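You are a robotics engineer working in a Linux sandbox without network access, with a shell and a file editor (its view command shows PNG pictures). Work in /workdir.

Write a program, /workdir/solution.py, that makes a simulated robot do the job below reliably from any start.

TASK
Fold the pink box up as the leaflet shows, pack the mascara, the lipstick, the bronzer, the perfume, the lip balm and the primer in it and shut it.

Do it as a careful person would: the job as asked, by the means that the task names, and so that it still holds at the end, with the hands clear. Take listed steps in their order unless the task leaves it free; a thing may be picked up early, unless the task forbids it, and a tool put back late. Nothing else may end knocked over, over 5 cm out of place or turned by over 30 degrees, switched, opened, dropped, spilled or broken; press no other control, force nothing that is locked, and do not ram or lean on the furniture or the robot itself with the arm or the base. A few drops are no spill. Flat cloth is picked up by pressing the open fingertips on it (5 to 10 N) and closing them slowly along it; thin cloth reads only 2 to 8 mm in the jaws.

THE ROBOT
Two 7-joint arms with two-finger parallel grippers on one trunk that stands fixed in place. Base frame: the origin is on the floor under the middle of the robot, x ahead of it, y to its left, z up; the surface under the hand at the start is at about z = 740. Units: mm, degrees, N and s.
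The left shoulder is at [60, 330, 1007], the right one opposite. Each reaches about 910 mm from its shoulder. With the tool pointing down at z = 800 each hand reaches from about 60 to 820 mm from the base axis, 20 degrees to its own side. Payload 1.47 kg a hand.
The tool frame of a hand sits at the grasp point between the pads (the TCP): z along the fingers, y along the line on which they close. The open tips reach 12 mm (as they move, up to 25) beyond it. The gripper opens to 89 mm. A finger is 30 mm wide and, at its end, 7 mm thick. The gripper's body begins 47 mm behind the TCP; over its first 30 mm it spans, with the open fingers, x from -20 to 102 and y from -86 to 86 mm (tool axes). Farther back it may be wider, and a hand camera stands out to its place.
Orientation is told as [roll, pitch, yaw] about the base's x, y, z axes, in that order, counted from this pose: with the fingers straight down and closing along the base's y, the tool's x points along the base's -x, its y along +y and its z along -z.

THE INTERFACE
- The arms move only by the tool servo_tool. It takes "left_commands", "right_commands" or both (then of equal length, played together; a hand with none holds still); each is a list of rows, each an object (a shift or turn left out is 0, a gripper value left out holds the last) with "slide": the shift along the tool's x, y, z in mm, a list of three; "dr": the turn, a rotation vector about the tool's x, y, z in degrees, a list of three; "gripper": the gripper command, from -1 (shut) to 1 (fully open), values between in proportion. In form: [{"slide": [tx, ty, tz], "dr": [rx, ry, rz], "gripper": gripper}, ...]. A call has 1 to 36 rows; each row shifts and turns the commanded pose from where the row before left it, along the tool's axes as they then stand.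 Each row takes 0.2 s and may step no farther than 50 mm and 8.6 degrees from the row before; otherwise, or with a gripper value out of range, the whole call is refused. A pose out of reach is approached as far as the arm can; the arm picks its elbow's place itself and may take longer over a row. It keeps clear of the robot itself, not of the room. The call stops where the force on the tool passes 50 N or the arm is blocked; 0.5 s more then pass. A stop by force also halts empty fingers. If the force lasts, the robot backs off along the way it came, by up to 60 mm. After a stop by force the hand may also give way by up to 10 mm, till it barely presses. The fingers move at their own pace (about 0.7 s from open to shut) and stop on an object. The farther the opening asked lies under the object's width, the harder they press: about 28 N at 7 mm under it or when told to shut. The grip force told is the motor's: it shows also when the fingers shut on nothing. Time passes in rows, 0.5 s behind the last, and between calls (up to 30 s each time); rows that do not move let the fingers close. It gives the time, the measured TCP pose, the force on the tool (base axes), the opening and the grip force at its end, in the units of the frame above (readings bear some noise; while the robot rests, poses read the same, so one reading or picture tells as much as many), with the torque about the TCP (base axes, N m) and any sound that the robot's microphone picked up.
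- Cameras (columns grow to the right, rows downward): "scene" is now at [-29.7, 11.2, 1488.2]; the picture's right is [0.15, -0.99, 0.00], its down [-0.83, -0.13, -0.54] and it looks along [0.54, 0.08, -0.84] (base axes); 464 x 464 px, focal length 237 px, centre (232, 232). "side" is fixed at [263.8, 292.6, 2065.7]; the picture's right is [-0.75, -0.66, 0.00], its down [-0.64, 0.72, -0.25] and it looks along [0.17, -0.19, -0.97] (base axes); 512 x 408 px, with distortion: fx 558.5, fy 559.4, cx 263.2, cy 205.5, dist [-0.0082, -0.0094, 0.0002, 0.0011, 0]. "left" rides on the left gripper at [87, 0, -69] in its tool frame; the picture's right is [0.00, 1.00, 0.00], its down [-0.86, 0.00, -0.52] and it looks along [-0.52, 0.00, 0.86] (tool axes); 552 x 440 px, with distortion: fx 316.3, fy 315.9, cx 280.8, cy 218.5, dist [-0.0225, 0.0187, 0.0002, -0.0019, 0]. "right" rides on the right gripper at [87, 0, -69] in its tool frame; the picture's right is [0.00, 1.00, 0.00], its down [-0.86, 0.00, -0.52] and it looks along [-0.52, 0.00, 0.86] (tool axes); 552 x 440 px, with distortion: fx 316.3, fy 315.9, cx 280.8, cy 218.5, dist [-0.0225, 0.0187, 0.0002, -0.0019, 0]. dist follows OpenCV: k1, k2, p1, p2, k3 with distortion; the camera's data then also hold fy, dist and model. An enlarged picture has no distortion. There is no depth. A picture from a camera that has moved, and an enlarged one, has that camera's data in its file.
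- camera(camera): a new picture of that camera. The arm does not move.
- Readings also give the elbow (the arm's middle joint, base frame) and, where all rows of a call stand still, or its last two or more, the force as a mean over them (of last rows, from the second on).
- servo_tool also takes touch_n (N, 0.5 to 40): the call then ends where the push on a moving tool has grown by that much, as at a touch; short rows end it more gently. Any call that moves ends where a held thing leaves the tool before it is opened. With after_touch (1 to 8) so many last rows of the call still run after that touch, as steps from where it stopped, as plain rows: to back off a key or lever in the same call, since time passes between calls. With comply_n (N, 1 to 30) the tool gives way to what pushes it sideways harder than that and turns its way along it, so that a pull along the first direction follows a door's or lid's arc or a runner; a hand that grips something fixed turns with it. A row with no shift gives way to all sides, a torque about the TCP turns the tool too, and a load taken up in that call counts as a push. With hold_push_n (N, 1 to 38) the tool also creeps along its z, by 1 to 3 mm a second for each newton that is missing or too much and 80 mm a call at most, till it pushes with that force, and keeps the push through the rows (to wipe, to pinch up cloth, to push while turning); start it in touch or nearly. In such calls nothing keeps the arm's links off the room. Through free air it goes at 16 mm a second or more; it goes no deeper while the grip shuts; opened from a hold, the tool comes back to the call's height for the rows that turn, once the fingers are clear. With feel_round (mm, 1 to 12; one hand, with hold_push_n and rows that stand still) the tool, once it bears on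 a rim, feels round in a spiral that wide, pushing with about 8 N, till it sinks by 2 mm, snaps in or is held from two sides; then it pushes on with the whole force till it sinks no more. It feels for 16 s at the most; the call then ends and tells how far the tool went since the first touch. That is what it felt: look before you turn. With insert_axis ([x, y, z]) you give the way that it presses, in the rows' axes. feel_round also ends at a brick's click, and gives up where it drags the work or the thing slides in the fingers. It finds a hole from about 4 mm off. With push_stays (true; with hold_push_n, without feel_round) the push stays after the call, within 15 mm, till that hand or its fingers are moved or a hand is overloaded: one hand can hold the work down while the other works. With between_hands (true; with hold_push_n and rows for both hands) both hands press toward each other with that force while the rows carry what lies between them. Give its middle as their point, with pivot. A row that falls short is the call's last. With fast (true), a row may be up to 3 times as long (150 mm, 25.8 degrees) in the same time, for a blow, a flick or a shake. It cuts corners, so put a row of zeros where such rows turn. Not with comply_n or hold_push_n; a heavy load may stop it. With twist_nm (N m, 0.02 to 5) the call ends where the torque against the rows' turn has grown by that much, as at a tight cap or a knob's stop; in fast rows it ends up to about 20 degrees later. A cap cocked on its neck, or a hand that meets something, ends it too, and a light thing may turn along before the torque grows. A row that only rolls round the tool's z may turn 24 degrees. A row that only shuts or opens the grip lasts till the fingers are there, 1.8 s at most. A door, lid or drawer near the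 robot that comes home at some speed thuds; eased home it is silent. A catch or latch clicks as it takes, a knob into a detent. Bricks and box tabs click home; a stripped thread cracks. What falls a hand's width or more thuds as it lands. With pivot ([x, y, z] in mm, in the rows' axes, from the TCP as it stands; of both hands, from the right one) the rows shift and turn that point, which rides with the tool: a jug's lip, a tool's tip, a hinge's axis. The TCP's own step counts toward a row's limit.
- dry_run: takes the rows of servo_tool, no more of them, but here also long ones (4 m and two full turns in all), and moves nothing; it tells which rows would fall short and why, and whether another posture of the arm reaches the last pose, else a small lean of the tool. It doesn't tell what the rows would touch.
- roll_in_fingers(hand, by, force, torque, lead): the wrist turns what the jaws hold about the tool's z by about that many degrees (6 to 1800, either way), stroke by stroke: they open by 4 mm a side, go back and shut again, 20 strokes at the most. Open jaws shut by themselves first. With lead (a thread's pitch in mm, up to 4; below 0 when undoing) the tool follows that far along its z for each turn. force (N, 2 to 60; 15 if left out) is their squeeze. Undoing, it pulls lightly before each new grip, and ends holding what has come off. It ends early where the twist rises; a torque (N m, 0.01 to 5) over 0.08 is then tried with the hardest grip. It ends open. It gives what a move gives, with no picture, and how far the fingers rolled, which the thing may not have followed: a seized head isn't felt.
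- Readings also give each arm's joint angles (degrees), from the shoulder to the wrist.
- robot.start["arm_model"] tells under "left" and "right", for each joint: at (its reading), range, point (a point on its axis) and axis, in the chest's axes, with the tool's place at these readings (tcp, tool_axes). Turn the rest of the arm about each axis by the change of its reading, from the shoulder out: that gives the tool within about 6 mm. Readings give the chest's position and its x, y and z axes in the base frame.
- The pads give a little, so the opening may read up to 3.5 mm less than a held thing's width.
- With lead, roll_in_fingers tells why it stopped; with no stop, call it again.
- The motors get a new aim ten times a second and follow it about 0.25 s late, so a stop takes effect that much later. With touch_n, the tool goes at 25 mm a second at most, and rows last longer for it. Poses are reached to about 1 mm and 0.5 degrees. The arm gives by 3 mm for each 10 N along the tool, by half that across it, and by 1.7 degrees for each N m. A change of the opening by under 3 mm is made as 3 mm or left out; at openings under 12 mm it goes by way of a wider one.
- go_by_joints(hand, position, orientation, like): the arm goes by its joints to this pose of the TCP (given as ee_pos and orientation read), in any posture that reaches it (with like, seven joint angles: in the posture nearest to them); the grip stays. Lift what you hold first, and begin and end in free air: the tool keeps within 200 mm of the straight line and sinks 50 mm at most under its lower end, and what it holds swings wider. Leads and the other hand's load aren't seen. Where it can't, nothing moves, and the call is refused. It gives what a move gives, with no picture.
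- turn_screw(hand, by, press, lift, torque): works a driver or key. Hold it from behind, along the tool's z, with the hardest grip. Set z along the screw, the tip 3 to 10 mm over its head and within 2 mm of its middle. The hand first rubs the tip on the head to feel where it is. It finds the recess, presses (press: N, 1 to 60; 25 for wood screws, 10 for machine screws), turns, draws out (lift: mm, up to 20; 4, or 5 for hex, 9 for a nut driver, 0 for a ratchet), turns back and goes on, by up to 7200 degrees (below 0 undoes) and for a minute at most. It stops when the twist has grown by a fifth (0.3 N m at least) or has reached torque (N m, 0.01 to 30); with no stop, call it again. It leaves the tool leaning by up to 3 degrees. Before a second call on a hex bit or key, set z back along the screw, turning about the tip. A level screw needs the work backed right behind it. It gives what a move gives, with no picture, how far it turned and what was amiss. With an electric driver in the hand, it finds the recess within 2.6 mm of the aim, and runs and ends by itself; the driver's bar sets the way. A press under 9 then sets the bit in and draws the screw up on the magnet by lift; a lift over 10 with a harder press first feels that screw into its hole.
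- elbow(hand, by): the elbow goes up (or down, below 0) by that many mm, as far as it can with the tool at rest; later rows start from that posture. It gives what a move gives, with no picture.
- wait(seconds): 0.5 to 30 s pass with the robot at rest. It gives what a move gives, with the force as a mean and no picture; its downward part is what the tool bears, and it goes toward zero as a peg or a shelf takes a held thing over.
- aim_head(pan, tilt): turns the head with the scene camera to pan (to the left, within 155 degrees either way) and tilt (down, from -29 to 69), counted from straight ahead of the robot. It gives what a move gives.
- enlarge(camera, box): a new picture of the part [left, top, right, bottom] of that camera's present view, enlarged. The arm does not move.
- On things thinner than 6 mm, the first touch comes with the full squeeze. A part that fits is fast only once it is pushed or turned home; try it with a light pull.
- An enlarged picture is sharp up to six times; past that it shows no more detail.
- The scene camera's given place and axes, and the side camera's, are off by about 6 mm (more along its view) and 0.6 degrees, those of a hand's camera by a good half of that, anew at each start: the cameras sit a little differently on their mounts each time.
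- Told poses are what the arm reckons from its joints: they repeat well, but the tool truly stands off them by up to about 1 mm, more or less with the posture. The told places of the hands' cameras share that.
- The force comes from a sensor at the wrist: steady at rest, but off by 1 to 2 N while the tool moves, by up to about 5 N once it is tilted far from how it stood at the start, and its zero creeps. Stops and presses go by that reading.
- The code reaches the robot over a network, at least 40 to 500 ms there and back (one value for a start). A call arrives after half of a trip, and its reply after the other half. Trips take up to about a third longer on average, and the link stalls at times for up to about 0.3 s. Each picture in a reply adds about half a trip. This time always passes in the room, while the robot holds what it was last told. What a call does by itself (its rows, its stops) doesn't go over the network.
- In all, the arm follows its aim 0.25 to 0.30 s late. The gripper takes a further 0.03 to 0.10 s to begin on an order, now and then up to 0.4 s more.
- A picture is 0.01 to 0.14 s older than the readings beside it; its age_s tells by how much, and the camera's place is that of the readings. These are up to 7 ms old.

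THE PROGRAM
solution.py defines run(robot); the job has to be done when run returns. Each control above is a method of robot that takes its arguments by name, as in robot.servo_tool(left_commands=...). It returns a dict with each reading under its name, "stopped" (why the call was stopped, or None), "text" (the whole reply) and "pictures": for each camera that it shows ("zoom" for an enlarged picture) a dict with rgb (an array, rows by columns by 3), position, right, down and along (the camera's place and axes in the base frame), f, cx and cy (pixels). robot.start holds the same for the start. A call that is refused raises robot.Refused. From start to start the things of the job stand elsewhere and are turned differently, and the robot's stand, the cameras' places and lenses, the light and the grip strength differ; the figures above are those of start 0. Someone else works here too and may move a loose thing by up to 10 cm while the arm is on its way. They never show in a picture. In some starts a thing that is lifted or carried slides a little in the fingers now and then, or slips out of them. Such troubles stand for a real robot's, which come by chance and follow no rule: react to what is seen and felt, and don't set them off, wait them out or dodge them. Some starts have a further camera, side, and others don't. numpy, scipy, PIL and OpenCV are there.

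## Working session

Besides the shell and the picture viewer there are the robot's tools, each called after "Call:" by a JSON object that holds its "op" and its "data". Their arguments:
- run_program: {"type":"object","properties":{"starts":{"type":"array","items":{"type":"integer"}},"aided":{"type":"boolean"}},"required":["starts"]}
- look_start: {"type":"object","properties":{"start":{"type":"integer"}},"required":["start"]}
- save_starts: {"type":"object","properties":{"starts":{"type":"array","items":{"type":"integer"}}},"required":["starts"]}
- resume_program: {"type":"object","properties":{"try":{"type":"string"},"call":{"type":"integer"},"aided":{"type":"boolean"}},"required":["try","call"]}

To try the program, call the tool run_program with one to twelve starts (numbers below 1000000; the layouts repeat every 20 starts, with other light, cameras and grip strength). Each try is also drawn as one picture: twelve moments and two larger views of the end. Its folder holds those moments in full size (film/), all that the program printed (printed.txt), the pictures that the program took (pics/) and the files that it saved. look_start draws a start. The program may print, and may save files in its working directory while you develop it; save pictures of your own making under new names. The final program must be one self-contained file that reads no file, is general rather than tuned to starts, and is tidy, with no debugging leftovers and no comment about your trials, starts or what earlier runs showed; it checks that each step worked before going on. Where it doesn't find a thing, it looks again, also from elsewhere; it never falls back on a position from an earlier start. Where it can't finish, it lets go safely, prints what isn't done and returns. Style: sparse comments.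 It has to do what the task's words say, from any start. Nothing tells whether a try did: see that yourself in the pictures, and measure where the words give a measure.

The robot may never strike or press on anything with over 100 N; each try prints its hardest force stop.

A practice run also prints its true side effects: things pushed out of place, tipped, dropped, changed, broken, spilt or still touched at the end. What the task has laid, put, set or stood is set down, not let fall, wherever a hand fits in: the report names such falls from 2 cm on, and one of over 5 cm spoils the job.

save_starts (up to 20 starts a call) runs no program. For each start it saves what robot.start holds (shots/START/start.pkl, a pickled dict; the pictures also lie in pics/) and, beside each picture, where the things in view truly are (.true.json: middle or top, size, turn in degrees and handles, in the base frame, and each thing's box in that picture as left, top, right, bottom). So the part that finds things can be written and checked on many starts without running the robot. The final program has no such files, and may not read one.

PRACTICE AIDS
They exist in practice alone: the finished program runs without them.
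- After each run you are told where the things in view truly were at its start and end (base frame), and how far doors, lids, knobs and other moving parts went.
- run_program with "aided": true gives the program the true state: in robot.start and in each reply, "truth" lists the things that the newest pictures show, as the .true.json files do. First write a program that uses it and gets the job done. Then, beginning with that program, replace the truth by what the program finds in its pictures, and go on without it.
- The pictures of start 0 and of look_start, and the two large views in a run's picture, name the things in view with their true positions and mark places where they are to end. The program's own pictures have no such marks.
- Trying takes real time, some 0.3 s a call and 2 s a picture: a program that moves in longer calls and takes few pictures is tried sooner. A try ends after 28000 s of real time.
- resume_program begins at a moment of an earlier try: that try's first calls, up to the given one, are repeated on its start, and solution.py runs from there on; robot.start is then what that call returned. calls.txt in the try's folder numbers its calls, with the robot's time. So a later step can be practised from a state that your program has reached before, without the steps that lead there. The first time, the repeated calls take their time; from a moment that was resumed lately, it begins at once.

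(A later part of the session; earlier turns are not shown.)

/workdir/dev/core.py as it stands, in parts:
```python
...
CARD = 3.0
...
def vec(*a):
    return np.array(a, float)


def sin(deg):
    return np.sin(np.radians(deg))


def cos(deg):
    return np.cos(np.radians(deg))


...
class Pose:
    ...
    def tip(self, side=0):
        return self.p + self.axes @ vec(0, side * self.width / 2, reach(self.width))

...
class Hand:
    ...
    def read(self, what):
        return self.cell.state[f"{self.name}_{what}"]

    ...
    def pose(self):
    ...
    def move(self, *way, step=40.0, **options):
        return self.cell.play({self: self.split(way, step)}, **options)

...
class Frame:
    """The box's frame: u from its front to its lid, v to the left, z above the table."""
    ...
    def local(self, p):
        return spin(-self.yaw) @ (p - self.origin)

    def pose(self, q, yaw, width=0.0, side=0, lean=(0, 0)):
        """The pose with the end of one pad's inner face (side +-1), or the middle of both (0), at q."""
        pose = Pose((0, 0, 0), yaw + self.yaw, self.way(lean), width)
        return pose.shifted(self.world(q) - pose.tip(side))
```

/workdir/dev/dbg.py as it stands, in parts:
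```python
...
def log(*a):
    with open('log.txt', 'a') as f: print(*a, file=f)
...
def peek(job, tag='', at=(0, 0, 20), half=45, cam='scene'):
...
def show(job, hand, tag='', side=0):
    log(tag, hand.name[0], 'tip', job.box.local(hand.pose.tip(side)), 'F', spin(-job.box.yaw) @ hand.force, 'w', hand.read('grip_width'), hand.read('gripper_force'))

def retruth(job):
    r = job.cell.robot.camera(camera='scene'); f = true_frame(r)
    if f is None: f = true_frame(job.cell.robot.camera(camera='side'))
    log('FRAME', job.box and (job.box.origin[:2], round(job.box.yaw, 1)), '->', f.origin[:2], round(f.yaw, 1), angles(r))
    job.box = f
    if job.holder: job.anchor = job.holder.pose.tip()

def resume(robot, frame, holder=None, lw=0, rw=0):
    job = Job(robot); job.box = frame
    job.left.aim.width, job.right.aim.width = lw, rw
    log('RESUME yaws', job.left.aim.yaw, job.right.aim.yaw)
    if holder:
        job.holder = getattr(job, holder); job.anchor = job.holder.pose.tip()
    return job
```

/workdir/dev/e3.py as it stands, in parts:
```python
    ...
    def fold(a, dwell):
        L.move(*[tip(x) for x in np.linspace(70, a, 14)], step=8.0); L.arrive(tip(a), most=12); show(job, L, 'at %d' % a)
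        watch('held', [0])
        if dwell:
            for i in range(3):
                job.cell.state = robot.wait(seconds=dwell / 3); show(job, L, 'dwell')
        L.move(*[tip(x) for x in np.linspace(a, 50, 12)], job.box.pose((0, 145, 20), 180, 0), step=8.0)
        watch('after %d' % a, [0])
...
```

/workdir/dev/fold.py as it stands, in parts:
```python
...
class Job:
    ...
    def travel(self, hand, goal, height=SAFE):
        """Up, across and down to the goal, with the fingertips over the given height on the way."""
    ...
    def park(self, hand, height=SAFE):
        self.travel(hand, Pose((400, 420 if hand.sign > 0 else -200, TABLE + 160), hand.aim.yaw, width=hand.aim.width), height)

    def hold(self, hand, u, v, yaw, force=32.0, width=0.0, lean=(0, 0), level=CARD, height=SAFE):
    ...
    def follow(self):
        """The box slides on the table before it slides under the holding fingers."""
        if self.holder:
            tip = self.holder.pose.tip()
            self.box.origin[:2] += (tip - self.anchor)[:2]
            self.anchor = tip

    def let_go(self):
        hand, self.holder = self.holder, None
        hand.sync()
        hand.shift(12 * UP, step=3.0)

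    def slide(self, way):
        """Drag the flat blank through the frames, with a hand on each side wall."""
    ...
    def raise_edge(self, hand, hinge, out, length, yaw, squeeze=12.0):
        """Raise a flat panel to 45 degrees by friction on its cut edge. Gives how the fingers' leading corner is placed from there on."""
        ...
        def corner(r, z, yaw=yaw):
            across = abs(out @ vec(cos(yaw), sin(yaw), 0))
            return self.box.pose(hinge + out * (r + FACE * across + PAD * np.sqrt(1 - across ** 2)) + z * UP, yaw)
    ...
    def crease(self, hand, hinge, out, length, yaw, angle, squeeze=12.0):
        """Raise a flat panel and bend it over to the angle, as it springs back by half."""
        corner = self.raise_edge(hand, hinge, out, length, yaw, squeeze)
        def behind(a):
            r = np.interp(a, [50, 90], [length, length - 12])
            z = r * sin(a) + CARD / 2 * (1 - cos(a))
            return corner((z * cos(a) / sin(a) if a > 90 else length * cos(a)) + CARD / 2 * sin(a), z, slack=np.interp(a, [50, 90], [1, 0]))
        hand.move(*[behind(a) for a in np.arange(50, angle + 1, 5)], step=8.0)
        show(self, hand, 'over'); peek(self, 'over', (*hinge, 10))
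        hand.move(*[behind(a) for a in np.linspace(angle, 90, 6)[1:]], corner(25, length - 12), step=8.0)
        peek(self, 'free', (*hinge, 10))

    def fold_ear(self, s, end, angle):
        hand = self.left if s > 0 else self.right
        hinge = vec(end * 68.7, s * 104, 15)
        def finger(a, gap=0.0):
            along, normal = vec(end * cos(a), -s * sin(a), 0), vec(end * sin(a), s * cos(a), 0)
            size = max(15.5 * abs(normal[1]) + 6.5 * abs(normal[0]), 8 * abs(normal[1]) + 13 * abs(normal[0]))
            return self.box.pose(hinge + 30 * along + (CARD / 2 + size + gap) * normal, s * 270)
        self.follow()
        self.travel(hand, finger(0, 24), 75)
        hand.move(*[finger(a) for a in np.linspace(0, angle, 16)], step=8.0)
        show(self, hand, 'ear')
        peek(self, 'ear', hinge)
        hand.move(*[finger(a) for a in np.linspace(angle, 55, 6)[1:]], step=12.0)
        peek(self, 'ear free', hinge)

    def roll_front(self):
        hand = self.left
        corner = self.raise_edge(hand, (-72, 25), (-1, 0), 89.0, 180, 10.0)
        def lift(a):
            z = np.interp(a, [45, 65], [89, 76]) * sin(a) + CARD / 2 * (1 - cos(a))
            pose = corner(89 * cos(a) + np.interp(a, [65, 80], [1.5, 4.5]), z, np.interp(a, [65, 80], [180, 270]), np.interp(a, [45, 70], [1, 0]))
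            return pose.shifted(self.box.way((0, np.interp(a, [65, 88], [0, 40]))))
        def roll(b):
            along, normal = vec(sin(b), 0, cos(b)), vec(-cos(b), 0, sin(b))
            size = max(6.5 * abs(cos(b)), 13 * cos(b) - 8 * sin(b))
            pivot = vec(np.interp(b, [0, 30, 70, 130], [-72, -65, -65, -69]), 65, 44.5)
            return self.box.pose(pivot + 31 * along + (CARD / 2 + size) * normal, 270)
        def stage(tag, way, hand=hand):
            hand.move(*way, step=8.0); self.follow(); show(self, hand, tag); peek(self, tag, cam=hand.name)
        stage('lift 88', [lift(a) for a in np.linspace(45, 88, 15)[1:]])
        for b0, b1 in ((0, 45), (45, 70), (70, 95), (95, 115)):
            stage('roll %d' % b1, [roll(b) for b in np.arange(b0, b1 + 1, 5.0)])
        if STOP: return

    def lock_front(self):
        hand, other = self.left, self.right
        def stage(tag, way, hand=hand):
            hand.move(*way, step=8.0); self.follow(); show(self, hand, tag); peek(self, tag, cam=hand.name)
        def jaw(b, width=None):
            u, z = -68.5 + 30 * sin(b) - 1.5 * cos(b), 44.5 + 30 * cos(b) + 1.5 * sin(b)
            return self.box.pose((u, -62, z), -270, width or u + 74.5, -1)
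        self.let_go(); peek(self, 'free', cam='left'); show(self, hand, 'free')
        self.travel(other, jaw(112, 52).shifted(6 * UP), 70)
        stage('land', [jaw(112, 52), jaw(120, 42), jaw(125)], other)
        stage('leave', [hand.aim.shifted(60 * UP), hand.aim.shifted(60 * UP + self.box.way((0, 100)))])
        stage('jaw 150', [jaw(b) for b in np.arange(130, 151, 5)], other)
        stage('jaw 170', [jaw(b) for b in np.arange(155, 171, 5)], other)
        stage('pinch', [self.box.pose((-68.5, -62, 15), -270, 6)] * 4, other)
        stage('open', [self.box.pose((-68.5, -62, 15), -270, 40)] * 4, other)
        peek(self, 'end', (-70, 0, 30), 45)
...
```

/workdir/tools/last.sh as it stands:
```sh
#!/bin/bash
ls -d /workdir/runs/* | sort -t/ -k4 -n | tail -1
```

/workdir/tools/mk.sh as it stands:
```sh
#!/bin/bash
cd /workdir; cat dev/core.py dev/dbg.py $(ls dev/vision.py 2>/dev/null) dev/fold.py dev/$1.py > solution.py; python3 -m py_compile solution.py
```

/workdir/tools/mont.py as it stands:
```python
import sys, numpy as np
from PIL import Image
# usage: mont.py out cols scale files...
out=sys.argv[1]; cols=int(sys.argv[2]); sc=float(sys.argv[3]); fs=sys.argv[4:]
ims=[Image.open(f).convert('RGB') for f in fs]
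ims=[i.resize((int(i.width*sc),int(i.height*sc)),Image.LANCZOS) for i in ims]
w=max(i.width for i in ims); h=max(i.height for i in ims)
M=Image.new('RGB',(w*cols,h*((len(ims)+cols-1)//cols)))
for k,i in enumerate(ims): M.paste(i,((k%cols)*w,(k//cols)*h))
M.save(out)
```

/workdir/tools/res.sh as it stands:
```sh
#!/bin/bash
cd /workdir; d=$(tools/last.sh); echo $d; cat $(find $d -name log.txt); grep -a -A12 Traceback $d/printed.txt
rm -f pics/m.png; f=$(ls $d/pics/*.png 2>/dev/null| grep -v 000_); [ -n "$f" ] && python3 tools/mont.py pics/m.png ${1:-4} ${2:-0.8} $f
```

Call:
{"op": "resume_program", "data": {"try": "027_start0", "call": 121, "aided": true}}

```text
start 0: the program ran to its end; ended at 222 s after 14 calls; force stops 0; side effects: sample box is still touched; sample box inner is still touched; picture: runs/028_start0/film.png
truly, at the start (base frame, mm): pink box middle [430.0, 180.0, 741.0], turned -91.0 degrees; mascara middle [505.0, -78.0, 757.0], turned -105.0 degrees; pink box inside top [431.0, 180.0, 743.0], turned -91.0 degrees; lipstick middle [582.0, -86.0, 758.0], turned -105.0 degrees; bronzer middle [425.0, -30.0, 757.0], turned -105.0 degrees; perfume middle [558.0, -177.0, 761.0], turned -105.0 degrees; lip balm middle [460.0, -163.0, 758.0], turned -105.0 degrees; primer middle [398.0, -122.0, 760.0], turned -105.0 degrees; pink box right side middle [428.0, 57.0, 741.0], turned to 0.0 degrees (shut 90.0, open 0.0); pink box back wall middle [523.0, 179.0, 741.0], turned to -0.0 degrees (shut 90.0, open 0.0); pink box right back ear middle [521.0, 56.0, 741.0], turned to 0.0 degrees (shut 90.0, open 0.0); pink box front wall middle [336.0, 181.0, 741.0], turned to -0.0 degrees (shut 90.0, open 0.0); pink box right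 front ear middle [333.0, 58.0, 741.0], turned to 0.0 degrees (shut 90.0, open 0.0); pink box wall top middle [311.0, 181.0, 741.0], turned to -0.0 degrees (shut 90.0, open 0.0); small work board middle [486.0, -104.0, 744.0], turned -105.0 degrees; pink box inner wall middle [287.0, 181.0, 741.0], turned to -0.0 degrees (shut 90.0, open 0.0)
truly, at the end (base frame, mm): pink box middle [461.0, 217.0, 741.0], turned -91.0 degrees; mascara middle [505.0, -78.0, 757.0], turned -105.0 degrees; pink box inside top [463.0, 217.0, 743.0], turned -91.0 degrees; lipstick middle [582.0, -86.0, 758.0], turned -105.0 degrees; bronzer middle [425.0, -30.0, 757.0], turned -105.0 degrees; perfume middle [558.0, -177.0, 761.0], turned -105.0 degrees; lip balm middle [460.0, -163.0, 758.0], turned -105.0 degrees; primer middle [398.0, -122.0, 760.0], turned -105.0 degrees; pink box right back ear middle [537.0, 130.0, 768.0], turned to 68.1 degrees (shut 90.0, open 0.0); pink box left front ear middle [415.0, 307.0, 767.0], turned to 135.4 degrees (shut 90.0, open 0.0); pink box back wall middle [555.0, 215.0, 742.0], turned to 0.0 degrees (shut 90.0, open 0.0); pink box inner wall middle [424.0, 218.0, 790.0], turned to 14.3 degrees (shut 90.0, open 0.0); pink box wall top middle [400.0, 218.0, 785.0], turned to 56.1 degrees (shut 90.0, open 0.0); pink box left side middle [464.0, 324.0, 762.0], turned to 74.8 degrees (shut 90.0, open 0.0); pink box right side middle [459.0, 110.0, 762.0], turned to 74.9 degrees (shut 90.0, open 0.0); pink box front wall middle [394.0, 218.0, 763.0], turned to 99.6 degrees (shut 90.0, open 0.0)
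truly, parts that move: pink box right side turns from 90 (shut) to 0 (open) degrees: 0 at the start, 0 to 74.9 on the way, 74.9 at the end; pink box back wall turns from 90 (shut) to 0 (open) degrees: -0 at the start, -0 to 0.1 on the way, 0 at the end; pink box right back ear turns from 90 (shut) to 0 (open) degrees: 0 at the start, 0 to 68.1 on the way, 68.1 at the end; pink box front wall turns from 90 (shut) to 0 (open) degrees: -0 at the start, -0 to 99.7 on the way, 99.6 at the end; pink box right front ear turns from 90 (shut) to 0 (open) degrees: 0 at the start, 0 to 73.9 on the way, 73.9 at the end; pink box wall top turns from 90 (shut) to 0 (open) degrees: -0 at the start, -0.2 to 56.1 on the way, 56.1 at the end; pink box inner wall turns from 90 (shut) to 0 (open) degrees: -0 at the start, -0.1 to 14.3 on the way, 14.3 at the end; pink box left back ear turns from 90 (shut) to 0 (open) degrees: 66.2 at the start, 66.2 to 66.2 on the way, 66.2 at the end
```

```bash
cd /workdir; tools/res.sh 4 0.7
```

```text
/workdir/runs/028_start0
RESUME yaws 271.79982546685324 -268.2141386204345
start l tip [-92.8  53.8  79.6] F [-3.3 -3.2  4.9] w 0.0 22.3
45 l tip [-50.3  66.4  74.2] F [-1.2 -1.1  4.2] w 0.0 22.6
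SEE 45 t=215 bwall=0 fwall=90 innerwall=11 Lfear=101 Lside=66 Rbear=68 Rside=66 walltop=33 [([462.0, 217.0, 741.0], -91.0, 0)]
65 l tip [-39.8  66.7  64.8] F [-1.4  0.2  6.4] w 0.0 22.6
SEE 65 t=216 bwall=0 fwall=99 innerwall=12 Lfear=118 Lside=68 Rbear=68 Rside=68 walltop=38 [([462.0, 217.0, 741.0], -91.0, 0)]
75 l tip [-41.4  66.9  59.8] F [ 0.6 -0.2  9.7] w 0.0 22.6
SEE 75 t=218 bwall=0 fwall=99 innerwall=12 Lfear=121 Lside=69 Rbear=68 Rside=69 walltop=42 [([461.0, 217.0, 741.0], -91.0, 0)]
85 l tip [-38.9  67.1  55.1] F [-0.2  1.4 14.3] w 0.0 22.2
SEE 85 t=219 bwall=0 fwall=99 innerwall=13 Lfear=128 Lside=72 Rbear=68 Rside=72 walltop=49 [([461.0, 217.0, 741.0], -91.0, 0)]
95 l tip [-38.   66.9  53. ] F [-3.6  0.6 23.3] w 0.0 21.8
SEE 95 t=220 bwall=0 fwall=100 innerwall=14 Lfear=131 Lside=73 Rbear=68 Rside=73 walltop=52 [([461.0, 217.0, 741.0], -91.0, 0)]
105 l tip [-37.5  66.9  51.8] F [-7.   1.9 32. ] w 0.0 21.7
SEE 105 t=221 bwall=0 fwall=100 innerwall=14 Lfear=133 Lside=74 Rbear=68 Rside=74 walltop=54 [([461.0, 217.0, 741.0], -91.0, 0)]
120 l tip [-37.1  67.1  50.9] F [-10.9   3.9  46.9] w 0.0 22.7
SEE 120 t=222 bwall=0 fwall=100 innerwall=14 Lfear=135 Lside=75 Rbear=68 Rside=75 walltop=56 [([461.0, 217.0, 741.0], -91.0, 0)]
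```

View /workdir/pics/m.png

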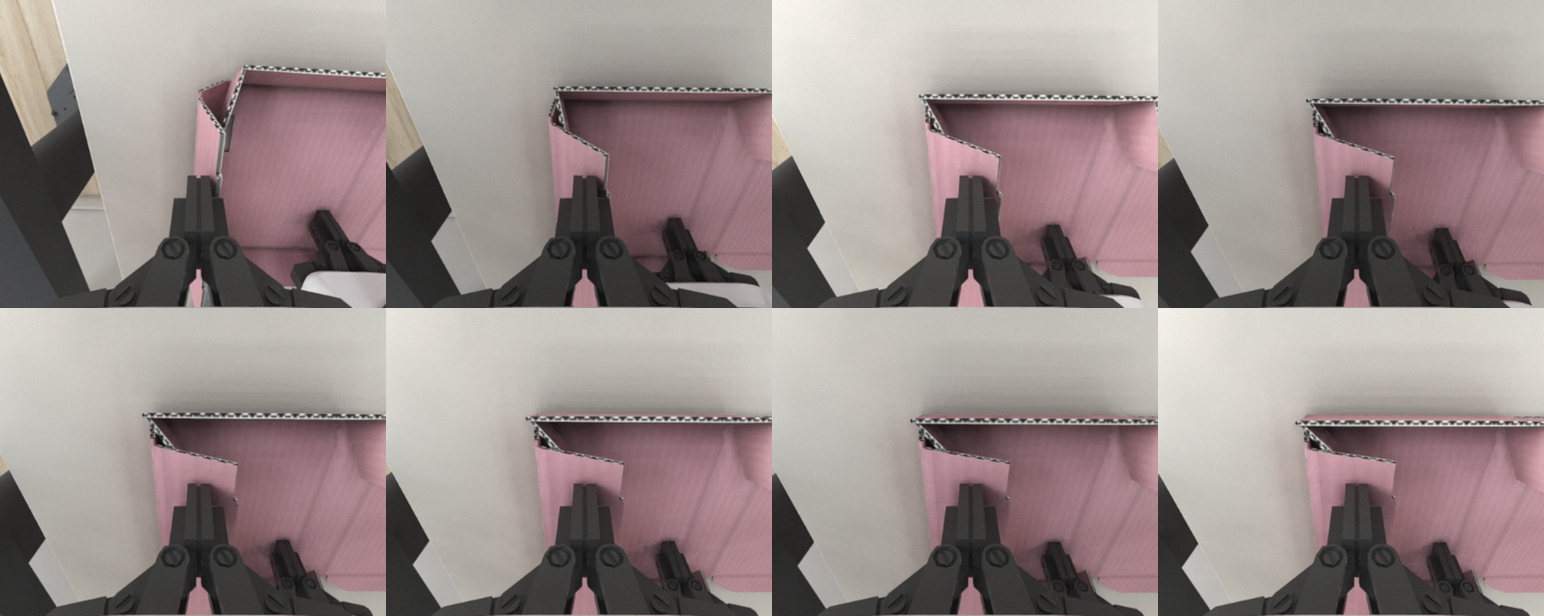

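```bash
cd /workdir; tail -16 runs/028_start0/calls.txt; cat > dev/e8.py <<'EOF'

def run(robot):
    job = resume(robot, Frame(461.5, 217, -1), 'right', 0, 0)
    L, R = job.left, job.right
    hand = L
    show(job, L, 'start')
    def stage(tag, way, hand=hand):
        hand.move(*way, step=3.0); job.follow(); log('aim', job.box.local(hand.aim.tip())); show(job, hand, tag); peek(job, tag, cam=hand.name)
    at = lambda u, z: job.box.pose((u, 66, z), 270)
    for u, z in ((-46, 58), (-52, 56), (-58, 54), (-60, 50), (-60, 45), (-60, 40), (-60, 35)):
        stage('%d %d' % (u, z), [at(u, z)])
EOF
tools/mk.sh e8
```

```text
120 212.4 s servo_tool
121 212.5 s camera
122 214.6 s servo_tool
123 214.6 s camera
124 216.0 s servo_tool
125 216.1 s camera
126 217.5 s servo_tool
127 217.6 s camera
128 218.6 s servo_tool
129 218.7 s camera
130 219.8 s servo_tool
131 219.8 s camera
132 220.8 s servo_tool
133 220.9 s camera
134 222.1 s servo_tool
135 222.2 s camera
```

Call:
{"op": "resume_program", "data": {"try": "028_start0", "call": 127, "aided": true}}

```text
start 0: the program ran to its end; ended at 226 s after 14 calls; force stops 0; side effects: sample box is still touched; sample box inner is still touched; picture: runs/029_start0/film.png
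truly, at the start (base frame, mm): pink box middle [430.0, 180.0, 741.0], turned -91.0 degrees; mascara middle [505.0, -78.0, 757.0], turned -105.0 degrees; pink box inside top [431.0, 180.0, 743.0], turned -91.0 degrees; lipstick middle [582.0, -86.0, 758.0], turned -105.0 degrees; bronzer middle [425.0, -30.0, 757.0], turned -105.0 degrees; perfume middle [558.0, -177.0, 761.0], turned -105.0 degrees; lip balm middle [460.0, -163.0, 758.0], turned -105.0 degrees; primer middle [398.0, -122.0, 760.0], turned -105.0 degrees; pink box right side middle [428.0, 57.0, 741.0], turned to 0.0 degrees (shut 90.0, open 0.0); pink box back wall middle [523.0, 179.0, 741.0], turned to -0.0 degrees (shut 90.0, open 0.0); pink box right back ear middle [521.0, 56.0, 741.0], turned to 0.0 degrees (shut 90.0, open 0.0); pink box front wall middle [336.0, 181.0, 741.0], turned to -0.0 degrees (shut 90.0, open 0.0); pink box right front ear middle [333.0, 58.0, 741.0], turned to 0.0 degrees (shut 90.0, open 0.0); pink box wall top middle [311.0, 181.0, 741.0], turned to -0.0 degrees (shut 90.0, open 0.0); small work board middle [486.0, -104.0, 744.0], turned -105.0 degrees; pink box inner wall middle [287.0, 181.0, 741.0], turned to -0.0 degrees (shut 90.0, open 0.0)
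truly, at the end (base frame, mm): pink box middle [461.0, 217.0, 741.0], turned -91.0 degrees; mascara middle [505.0, -78.0, 757.0], turned -105.0 degrees; pink box inside top [463.0, 217.0, 743.0], turned -91.0 degrees; lipstick middle [582.0, -86.0, 758.0], turned -105.0 degrees; bronzer middle [425.0, -30.0, 757.0], turned -105.0 degrees; perfume middle [558.0, -177.0, 761.0], turned -105.0 degrees; lip balm middle [460.0, -163.0, 758.0], turned -105.0 degrees; primer middle [398.0, -122.0, 760.0], turned -105.0 degrees; pink box right back ear middle [537.0, 128.0, 769.0], turned to 68.1 degrees (shut 90.0, open 0.0); pink box left front ear middle [417.0, 312.0, 767.0], turned to 143.5 degrees (shut 90.0, open 0.0); pink box back wall middle [555.0, 215.0, 742.0], turned to 0.0 degrees (shut 90.0, open 0.0); pink box wall top middle [403.0, 218.0, 784.0], turned to 57.7 degrees (shut 90.0, open 0.0); pink box inner wall middle [427.0, 217.0, 791.0], turned to 3.9 degrees (shut 90.0, open 0.0); pink box right side middle [459.0, 108.0, 762.0], turned to 70.3 degrees (shut 90.0, open 0.0); pink box front wall middle [395.0, 218.0, 763.0], turned to 103.6 degrees (shut 90.0, open 0.0); pink box left side middle [464.0, 326.0, 762.0], turned to 69.3 degrees (shut 90.0, open 0.0)
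truly, parts that move: pink box right side turns from 90 (shut) to 0 (open) degrees: 0 at the start, 0 to 70.3 on the way, 70.3 at the end; pink box back wall turns from 90 (shut) to 0 (open) degrees: -0 at the start, -0 to 0.1 on the way, 0 at the end; pink box right back ear turns from 90 (shut) to 0 (open) degrees: 0 at the start, 0 to 68.1 on the way, 68.1 at the end; pink box front wall turns from 90 (shut) to 0 (open) degrees: -0 at the start, -0 to 103.6 on the way, 103.6 at the end; pink box right front ear turns from 90 (shut) to 0 (open) degrees: 0 at the start, 0 to 73.9 on the way, 73.9 at the end; pink box wall top turns from 90 (shut) to 0 (open) degrees: -0 at the start, -0 to 57.7 on the way, 57.7 at the end; pink box inner wall turns from 90 (shut) to 0 (open) degrees: -0 at the start, -0 to 12.8 on the way, 3.9 at the end; pink box left front ear turns from 90 (shut) to 0 (open) degrees: 73.9 at the start, 73.9 to 143.9 on the way, 143.5 at the end
```

```bash
cd /workdir; tools/res.sh 4 0.7
```

```text
/workdir/runs/029_start0
RESUME yaws 269.29921458548773 -268.11413862043446
start l tip [-41.6  67.   59.8] F [ 0.5 -0.1  9.7] w 0.0 22.3
aim [-46.  66.  58.]
-46 58 l tip [-46.2  66.1  57.5] F [0.5 0.7 9.3] w 0.0 22.6
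SEE -46 58 t=219 bwall=0 fwall=99 innerwall=12 Lfear=121 Lside=69 Rbear=68 Rside=69 walltop=43 [([461.0, 217.0, 741.0], -91.0, 0)]
aim [-51.9  66.   56. ]
-52 56 l tip [-52.7  66.1  55.2] F [-0.1 -0.   8.7] w 0.0 22.4
SEE -52 56 t=220 bwall=0 fwall=98 innerwall=10 Lfear=120 Lside=69 Rbear=68 Rside=69 walltop=43 [([461.0, 217.0, 741.0], -91.0, 0)]
aim [-58.  66.  54.]
-58 54 l tip [-58.7  66.1  53.1] F [-0.7  0.3  9.6] w 0.0 22.7
SEE -58 54 t=221 bwall=0 fwall=98 innerwall=7 Lfear=117 Lside=69 Rbear=68 Rside=69 walltop=41 [([461.0, 217.0, 741.0], -91.0, 0)]
aim [-60.  66.  50.]
-60 50 l tip [-59.9  66.1  51.7] F [-1.1  0.4 13.6] w 0.0 22.8
SEE -60 50 t=222 bwall=0 fwall=98 innerwall=7 Lfear=117 Lside=69 Rbear=68 Rside=69 walltop=41 [([461.0, 217.0, 741.0], -91.0, 0)]
aim [-60.  66.  45.]
-60 45 l tip [-57.7  65.9  49.7] F [-0.9  0.6 19.7] w 0.0 22.6
SEE -60 45 t=223 bwall=0 fwall=100 innerwall=7 Lfear=124 Lside=69 Rbear=68 Rside=69 walltop=46 [([461.0, 217.0, 741.0], -91.0, 0)]
aim [-59.9  66.   40. ]
-60 40 l tip [-55.3  65.9  47.7] F [ 0.8  2.3 24.2] w 0.0 23.0
SEE -60 40 t=224 bwall=0 fwall=102 innerwall=5 Lfear=134 Lside=69 Rbear=68 Rside=69 walltop=54 [([461.0, 217.0, 741.0], -91.0, 0)]
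aim [-60.   66.1  35. ]
-60 35 l tip [-53.5  65.9  46.6] F [-0.4  0.8 31.9] w 0.0 21.9
SEE -60 35 t=226 bwall=0 fwall=104 innerwall=4 Lfear=144 Lside=69 Rbear=68 Rside=70 walltop=58 [([461.0, 217.0, 741.0], -91.0, 0)]
```

View /workdir/pics/m.png

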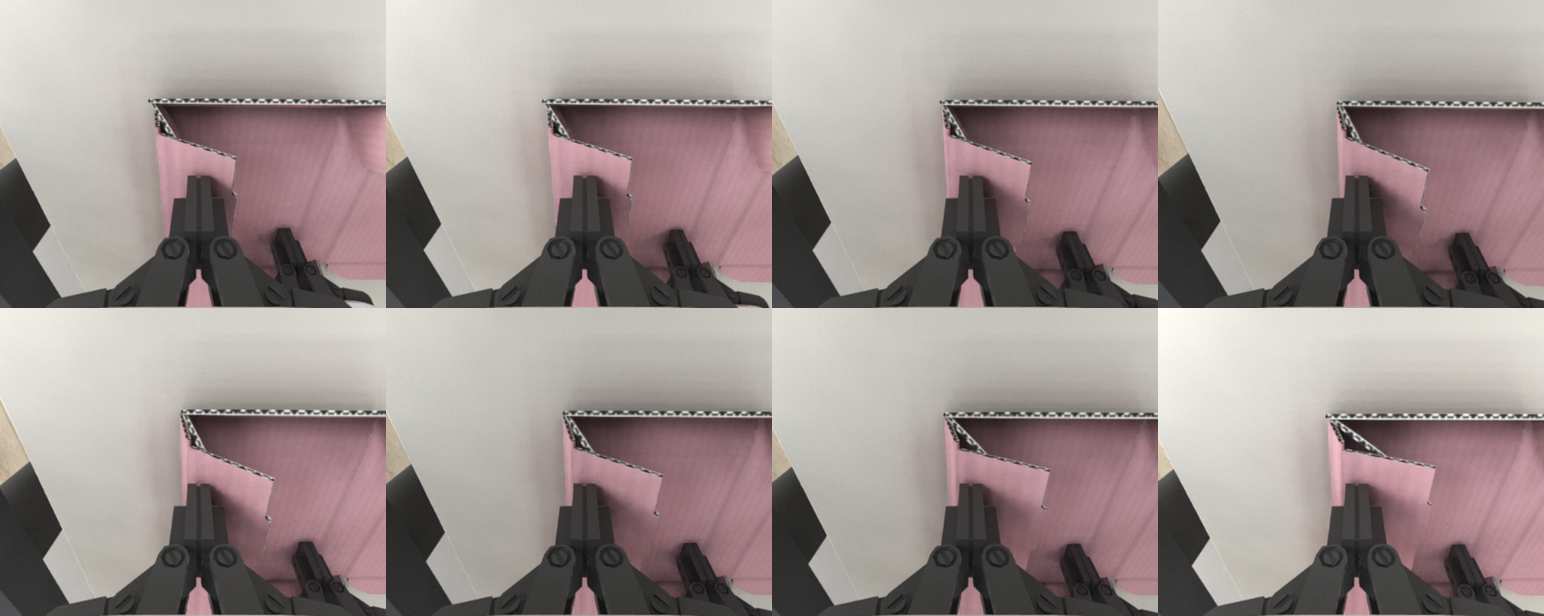

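```bash
cd /workdir; cat dev/e4.py dev/e5.py; cat runs/026_start0/log.txt 2>/dev/null || find runs/026_start0 -name log.txt | xargs cat
```

```text
def run(robot):
    job = Job(robot); job.box = Frame(429.8, 180, -0.6)
    L, R = job.left, job.right
    job.slide(L, Frame(360, 220, 0), 180)
    job.travel(L, job.box.pose((0, 190, 130), 270, 0))
    job.hold(R, 0, -70, -270); retruth(job)
    job.crease(L, (0, 101), (0, 1), 43.0, 270, 150)
    job.let_go(); job.park(R)
    job.hold(L, 0, 70, 270); retruth(job)
    job.crease(R, (0, -101), (0, -1), 43.0, -270, 150)

def run(robot):
    job = resume(robot, Frame(376, 208, -2), 'left', 30, 0)
    L, R = job.left, job.right
    job.fold_ear(-1, -1, 140); job.fold_ear(-1, 1, 140)
    job.let_go(); job.park(L)
    job.hold(R, 0, -70, -270); retruth(job)
    job.fold_ear(1, 1, 140); job.fold_ear(1, -1, 140)
    job.park(L); peek(job, 'end', (0, 0, 20), 60, 'side')
RESUME yaws 268.2 -271.79999999999995
   # stopped in row 3 (right hand): the held thing left the tool; the commanded pose is now the measured one
slid l tip [44.1 20.9  0.2] F [-2.4 -0.5  6.2] w 88.8 3.0
   # stopped in row 3 (left hand): the held thing left the tool; the commanded pose is now the measured one
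FRAME (array([420., 230.]), 15.0) -> [415. 223.] 6.9 bwall=-0 fwall=0 Lbear=66 Lfear=68 Lside=69 Rbear=68 Rfear=68 Rside=70
slid l tip [ 32.3 -22.2   0.8] F [-2.6  1.8  8.3] w 89.3 4.5
   # stopped in row 3 (left hand): the held thing left the tool; the commanded pose is now the measured one
FRAME (array([450., 205.]), 0.0) -> [449. 207.] 2.2 bwall=-0 fwall=0 Lbear=66 Lfear=68 Lside=69 Rbear=68 Rfear=68 Rside=70
hold r tip [ 52.2 -44.5   2.2] F [-5.2 -4.8 28.8] w 0.0 22.0
FRAME (array([451.8, 209.8]), 2.2) -> [451. 210.] 2.2 bwall=0 Lbear=66 Lfear=68 lid=-0 Rbear=68 Rfear=68 Rlidwing=0 Rside=70
table l tip [-181.6   25.3   -0.4] F [ 0.2 -1.1  2.3] w 0.0 22.9
edge l tip [-177.2   25.1   -0.3] F [-10.8  -0.9   8.4] w 0.0 22.3
lift 88 l tip [-86.9  64.8  76.9] F [-0.1 -0.2  0.1] w 0.0 22.5
SEE lift 88 t=192 bwall=0 fwall=0 innerwall=0 Lfear=68 Lside=69 Rbear=68 Rside=70 walltop=-0 [([454.0, 212.0, 741.0], -88.0, 0)]
roll 45 l tip [-47.2  65.   70.7] F [-0.1 -0.1  0.2] w 0.0 23.0
SEE roll 45 t=195 bwall=0 fwall=0 Lbear=66 Lfear=68 Lside=69 Rbear=68 Rside=70 walltop=-0 [([454.0, 212.0, 741.0], -88.0, 0)]
roll 70 l tip [-37.2  66.2  58. ] F [-0.1 -0.4  0.2] w 0.0 22.9
SEE roll 70 t=197 bwall=0 fwall=0 Lbear=66 Lfear=68 Lside=69 Rbear=68 Rside=70 walltop=-0 [([454.0, 212.0, 741.0], -88.0, 0)]
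roll 95 l tip [-35.6  65.7  43.4] F [ 0.1 -0.1  0.4] w 0.0 22.5
SEE roll 95 t=198 bwall=0 fwall=0 Lbear=66 Lfear=68 Lside=69 Rbear=68 Rside=70 walltop=-0 [([454.0, 212.0, 741.0], -88.0, 0)]
roll 115 l tip [-37.6  65.2  34.7] F [ 0.1 -0.2  0.3] w 0.0 22.8
SEE roll 115 t=200 bwall=0 fwall=0 Lbear=66 Lfear=68 Lside=69 Rbear=68 Rside=70 walltop=-0 [([454.0, 212.0, 741.0], -88.0, 0)]
```

```bash
cd /workdir; python3 - <<'EOF'
s=open('dev/fold.py').read()
old=s[s.index("        def behind(a):"):s.index("    def fold_ear")]
new='''        def behind(a):
            r = np.interp(a, [50, 90, 135, 160], [length, length - 12, length - 12, length - 4])
            z = r * sin(a) + CARD / 2 * (1 - cos(a))
            return corner(r * cos(a) + CARD / 2 * sin(a), z, slack=np.interp(a, [50, 90], [1, 0]))
        hand.move(*[behind(a) for a in np.arange(50, min(angle, 150) + 1, 5)], step=8.0)
        show(self, hand, 'over'); peek(self, 'over', (*hinge, 10))
        for a in range(160, angle + 1, 10):
            hand.move(behind(a - 5), behind(a), step=8.0)
            show(self, hand, 'over %d' % a); peek(self, 'over', (*hinge, 10))
        hand.move(*[behind(a) for a in np.linspace(angle, 90, 7)[1:]], corner(25, length - 12), step=8.0)
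        peek(self, 'free', (*hinge, 10))

'''
s=s.replace(old,new)
open('dev/fold.py','w').write(s)
EOF
cat > dev/e4.py <<'EOF'

def run(robot):
    job = Job(robot); job.box = Frame(429.8, 180, -0.6)
    L, R = job.left, job.right
    job.slide([Frame(450, 215, 0)])
    job.travel(L, job.box.pose((0, 190, 130), 270, 0))
    retruth(job)
    job.hold(R, 0, -70, -270); retruth(job)
    job.crease(L, (0, 101), (0, 1), 43.0, 270, 180)
    job.let_go(); job.park(R)
    job.hold(L, 0, 70, 270); retruth(job)
    job.crease(R, (0, -101), (0, -1), 43.0, -270, 170)
EOF
tools/mk.sh e4
```

```text
(no output)
```

Call:
{"op": "run_program", "data": {"starts": [0], "aided": true}}

```text
start 0: the program ran to its end; ended at 105 s after 61 calls; force stops 0; side effects: sample box is still touched; picture: runs/030_start0/film.png
truly, at the start (base frame, mm): pink box middle [430.0, 180.0, 741.0], turned -91.0 degrees; mascara middle [505.0, -78.0, 757.0], turned -105.0 degrees; pink box inside top [431.0, 180.0, 743.0], turned -91.0 degrees; lipstick middle [582.0, -86.0, 758.0], turned -105.0 degrees; bronzer middle [425.0, -30.0, 757.0], turned -105.0 degrees; perfume middle [558.0, -177.0, 761.0], turned -105.0 degrees; lip balm middle [460.0, -163.0, 758.0], turned -105.0 degrees; primer middle [398.0, -122.0, 760.0], turned -105.0 degrees; pink box right side middle [428.0, 57.0, 741.0], turned to 0.0 degrees (shut 90.0, open 0.0); pink box back wall middle [523.0, 179.0, 741.0], turned to -0.0 degrees (shut 90.0, open 0.0); pink box right back ear middle [521.0, 56.0, 741.0], turned to 0.0 degrees (shut 90.0, open 0.0); pink box front wall middle [336.0, 181.0, 741.0], turned to -0.0 degrees (shut 90.0, open 0.0); pink box right front ear middle [333.0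, 58.0, 741.0], turned to 0.0 degrees (shut 90.0, open 0.0); pink box wall top middle [311.0, 181.0, 741.0], turned to -0.0 degrees (shut 90.0, open 0.0); small work board middle [486.0, -104.0, 744.0], turned -105.0 degrees; pink box inner wall middle [287.0, 181.0, 741.0], turned to -0.0 degrees (shut 90.0, open 0.0)
truly, at the end (base frame, mm): pink box middle [453.0, 214.0, 741.0], turned -90.0 degrees; mascara middle [505.0, -78.0, 757.0], turned -105.0 degrees; pink box inside top [455.0, 214.0, 743.0], turned -90.0 degrees; lipstick middle [582.0, -86.0, 758.0], turned -105.0 degrees; bronzer middle [425.0, -30.0, 757.0], turned -105.0 degrees; perfume middle [558.0, -177.0, 761.0], turned -105.0 degrees; lip balm middle [460.0, -163.0, 758.0], turned -105.0 degrees; primer middle [398.0, -122.0, 760.0], turned -105.0 degrees; pink box left side middle [452.0, 317.0, 763.0], turned to 87.4 degrees (shut 90.0, open 0.0); pink box right side middle [454.0, 110.0, 763.0], turned to 82.5 degrees (shut 90.0, open 0.0); pink box right front ear middle [363.0, 95.0, 761.0], turned to -32.3 degrees (shut 90.0, open 0.0); pink box left back ear middle [539.0, 332.0, 762.0], turned to -38.5 degrees (shut 90.0, open 0.0); pink box left front ear middle [363.0, 333.0, 762.0], turned to -38.4 degrees (shut 90.0, open 0.0); pink box right back ear middle [543.0, 98.0, 761.0], turned to -32.3 degrees (shut 90.0, open 0.0); pink box back wall middle [546.0, 215.0, 741.0], turned to 0.1 degrees (shut 90.0, open 0.0); pink box front wall middle [360.0, 213.0, 742.0], turned to 0.0 degrees (shut 90.0, open 0.0)
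truly, parts that move: pink box right side turns from 90 (shut) to 0 (open) degrees: 0 at the start, 0 to 154.9 on the way, 82.5 at the end; pink box back wall turns from 90 (shut) to 0 (open) degrees: -0 at the start, -0 to 0.1 on the way, 0.1 at the end; pink box right back ear turns from 90 (shut) to 0 (open) degrees: 0 at the start, -55.1 to 0.1 on the way, -32.3 at the end; pink box front wall turns from 90 (shut) to 0 (open) degrees: -0 at the start, -0 to -0 on the way, 0 at the end; pink box right front ear turns from 90 (shut) to 0 (open) degrees: 0 at the start, -55.2 to 0 on the way, -32.3 at the end; pink box wall top turns from 90 (shut) to 0 (open) degrees: -0 at the start, -0 to -0 on the way, -0 at the end; pink box inner wall turns from 90 (shut) to 0 (open) degrees: -0 at the start, -0 to -0 on the way, -0 at the end; pink box left side turns from 90 (shut) to 0 (open) degrees: 0 at the start, 0 to 161.3 on the way, 87.4 at the end
```

```bash
cd /workdir; tools/res.sh 4 0.7
```

```text
/workdir/runs/030_start0
slid l tip [ 19.8 152.4   2. ] F [-2.2 -5.1 12.4] w 0.0 22.0
slid r tip [ 21.8 -85.1   2.6] F [-1.2 -1.9  7.1] w 0.0 22.0
FRAME (array([450., 215.]), 0.0) -> [448. 212.] -0.7 bwall=-0 fwall=0 Lside=-0 Rbear=0 Rfear=0 Rlidwing=0 Rside=0 walltop=-0
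hold r tip [  0.4 -69.7   2.4] F [-4.6 -5.2 29. ] w 0.0 22.2
FRAME (array([449.5, 213.9]), -0.7) -> [450. 214.] -0.7 bwall=0 fwall=0 innerwall=-0 Lside=0 Rbear=0 Rfear=0 Rside=0 walltop=-0
table l tip [  0.1 165.5  -0.5] F [-0.3  0.5  2.3] w 0.0 22.4
edge l tip [  0.1 159.5  -0.2] F [ 0.1 12.4  1.6] w 0.0 22.1
felt -0.03105498197285783
lifted l tip [  0.2 146.5  31.3] F [-1.4 11.3  4.9] w 0.0 22.2
over l tip [-0.7 92.6 22.8] F [-0.4 13.   4.9] w 0.0 21.2
SEE over t=57 bwall=0 fwall=0 Lbear=-10 Lfear=-10 Lside=140 Rbear=0 Rfear=0 Rside=0 [([450.0, 214.0, 741.0], -91.0, 0)]
over 160 l tip [-0.4 89.3 20.3] F [-4.  18.  10.8] w 0.0 22.5
SEE over t=58 bwall=0 fwall=0 Lbear=-26 Lfear=-26 Lside=147 Rbear=0 Rfear=0 Rside=0 [([450.0, 214.0, 741.0], -91.0, 0)]
over 170 l tip [-0.  86.1 15.6] F [-4.3 14.7 12.8] w 0.0 22.0
SEE over t=59 bwall=0 fwall=0 Lbear=-61 Lfear=-61 Lside=157 Rbear=0 Rfear=0 Rside=0 [([450.0, 214.0, 741.0], -91.0, 0)]
over 180 l tip [ 0.3 84.  12.8] F [-8.2 14.2 23.1] w 0.0 22.1
SEE over t=60 bwall=0 fwall=0 Lbear=-79 Lfear=-79 Lside=161 Rbear=0 Rfear=0 Rside=0 [([451.0, 213.0, 741.0], -91.0, 0)]
SEE free t=64 bwall=0 fwall=0 Lbear=-38 Lfear=-38 Lside=87 Rbear=0 Rfear=0 Rside=0 [([451.0, 214.0, 741.0], -91.0, 0)]
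hold l tip [-0.2 70.3  2.1] F [-3.8  0.5 28.7] w 0.0 22.2
FRAME (array([451.4, 214.1]), -0.7) -> [450. 211.] -0.7 bwall=0 fwall=0 innerwall=-0 Lbear=-38 Lfear=-38 Llidwing=0 Lside=87 walltop=-0
table r tip [  -0.3 -166.3   -0.2] F [-0.1 -0.5  1.1] w 0.0 22.9
edge r tip [   0.5 -159.     0.1] F [ -2.6 -14.8   4.7] w 0.0 22.4
felt -0.4848208636445861
lifted r tip [   1.5 -142.2   34. ] F [ -1.8 -11.6   7.4] w 0.0 21.8
over r tip [  1.2 -93.8  20.8] F [ -4.  -13.5   6.2] w 0.0 22.8
SEE over t=99 bwall=0 fwall=0 Lbear=-38 Lfear=-38 Lside=87 Rbear=-10 Rfear=-10 Rside=140 [([452.0, 213.0, 741.0], -90.0, 0)]
over 160 r tip [  2.5 -90.4  18.8] F [ -5.  -18.8  11.7] w 0.0 22.3
SEE over t=100 bwall=0 fwall=0 Lbear=-38 Lfear=-38 Lside=87 Rbear=-26 Rfear=-26 Rside=146 [([452.0, 213.0, 741.0], -90.0, 0)]
over 170 r tip [  3.5 -87.1  15.2] F [ -5.  -18.5  15.1] w 0.0 21.8
SEE over t=101 bwall=0 fwall=0 Lbear=-38 Lfear=-38 Lside=87 Rbear=-55 Rfear=-55 Rside=155 [([453.0, 214.0, 741.0], -90.0, 0)]
SEE free t=104 bwall=0 fwall=0 Lbear=-38 Lfear=-38 Lside=87 Rbear=-32 Rfear=-32 Rside=82 [([453.0, 214.0, 741.0], -90.0, 0)]
```

View /workdir/pics/m.png

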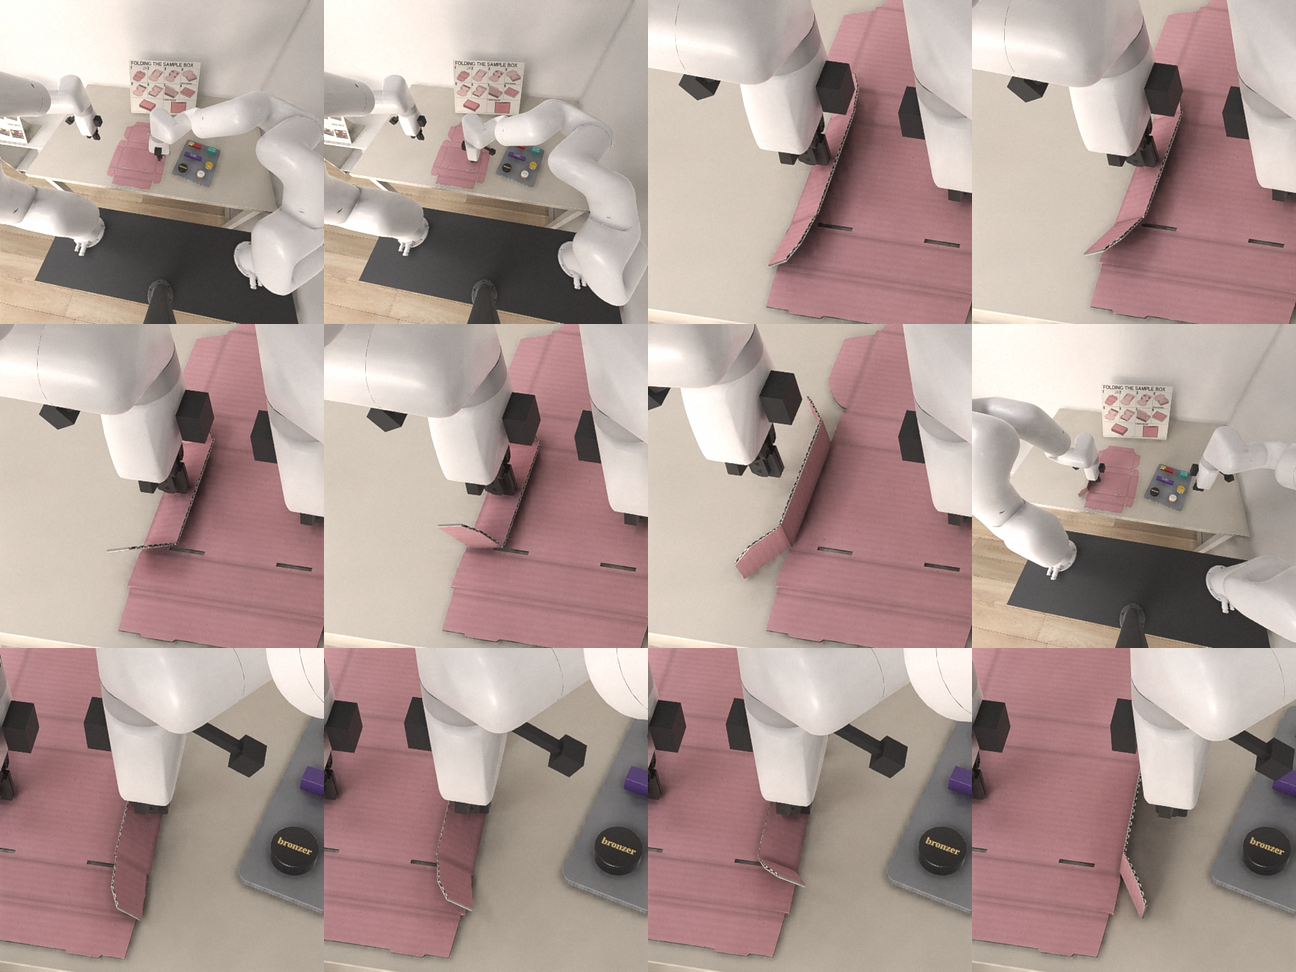

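```bash
cd /workdir; python3 - <<'EOF'
s=open('dev/fold.py').read()
s=s.replace('''        self.travel(hand, finger(0, 24), 75)
        hand.move(*[finger(a) for a in np.linspace(0, angle, 16)], step=8.0)
        show(self, hand, 'ear')
        peek(self, 'ear', hinge)
''','''        self.travel(hand, finger(-40, 20), 75)
        hand.move(*[finger(a) for a in np.linspace(-40, angle, 20)], step=8.0)
        show(self, hand, 'ear')
''')
s=s.replace("hinge = vec(end * 68.7, s * 104, 15)","hinge = vec(end * 68.7, s * 103, 15)")
s=s.replace("corner = self.raise_edge(hand, (-72, 25), (-1, 0), 89.0, 180, 10.0)","corner = self.raise_edge(hand, (-72, -15), (-1, 0), 89.0, 180, 12.0)")
s=s.replace("np.interp(a, [65, 88], [0, 40])","np.interp(a, [55, 88], [0, 80])")
old=s[s.index("        def roll(b):"):s.index("    def lock_front")]
new='''        def stage(tag, way, hand=hand):
            hand.move(*way, step=8.0); self.follow(); show(self, hand, tag); peek(self, tag, cam=hand.name)
        stage('lift 88', [lift(a) for a in np.linspace(45, 88, 15)[1:]])

'''
s=s.replace(old,new)
open('dev/fold.py','w').write(s)
EOF
cat > dev/e5.py <<'EOF'

def run(robot):
    job = resume(robot, Frame(453, 214, 0), 'left', 0, 0)
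    L, R = job.left, job.right
    job.fold_ear(-1, -1, 140); job.fold_ear(-1, 1, 140)
    job.let_go(); job.park(L)
    job.hold(R, 0, -70, -270); retruth(job)
    job.fold_ear(1, 1, 140); job.fold_ear(1, -1, 140)
    job.let_go()
    job.hold(R, 52, -40, -270, height=30); retruth(job)
    job.roll_front()
EOF
tools/mk.sh e5
```

```text
(no output)
```

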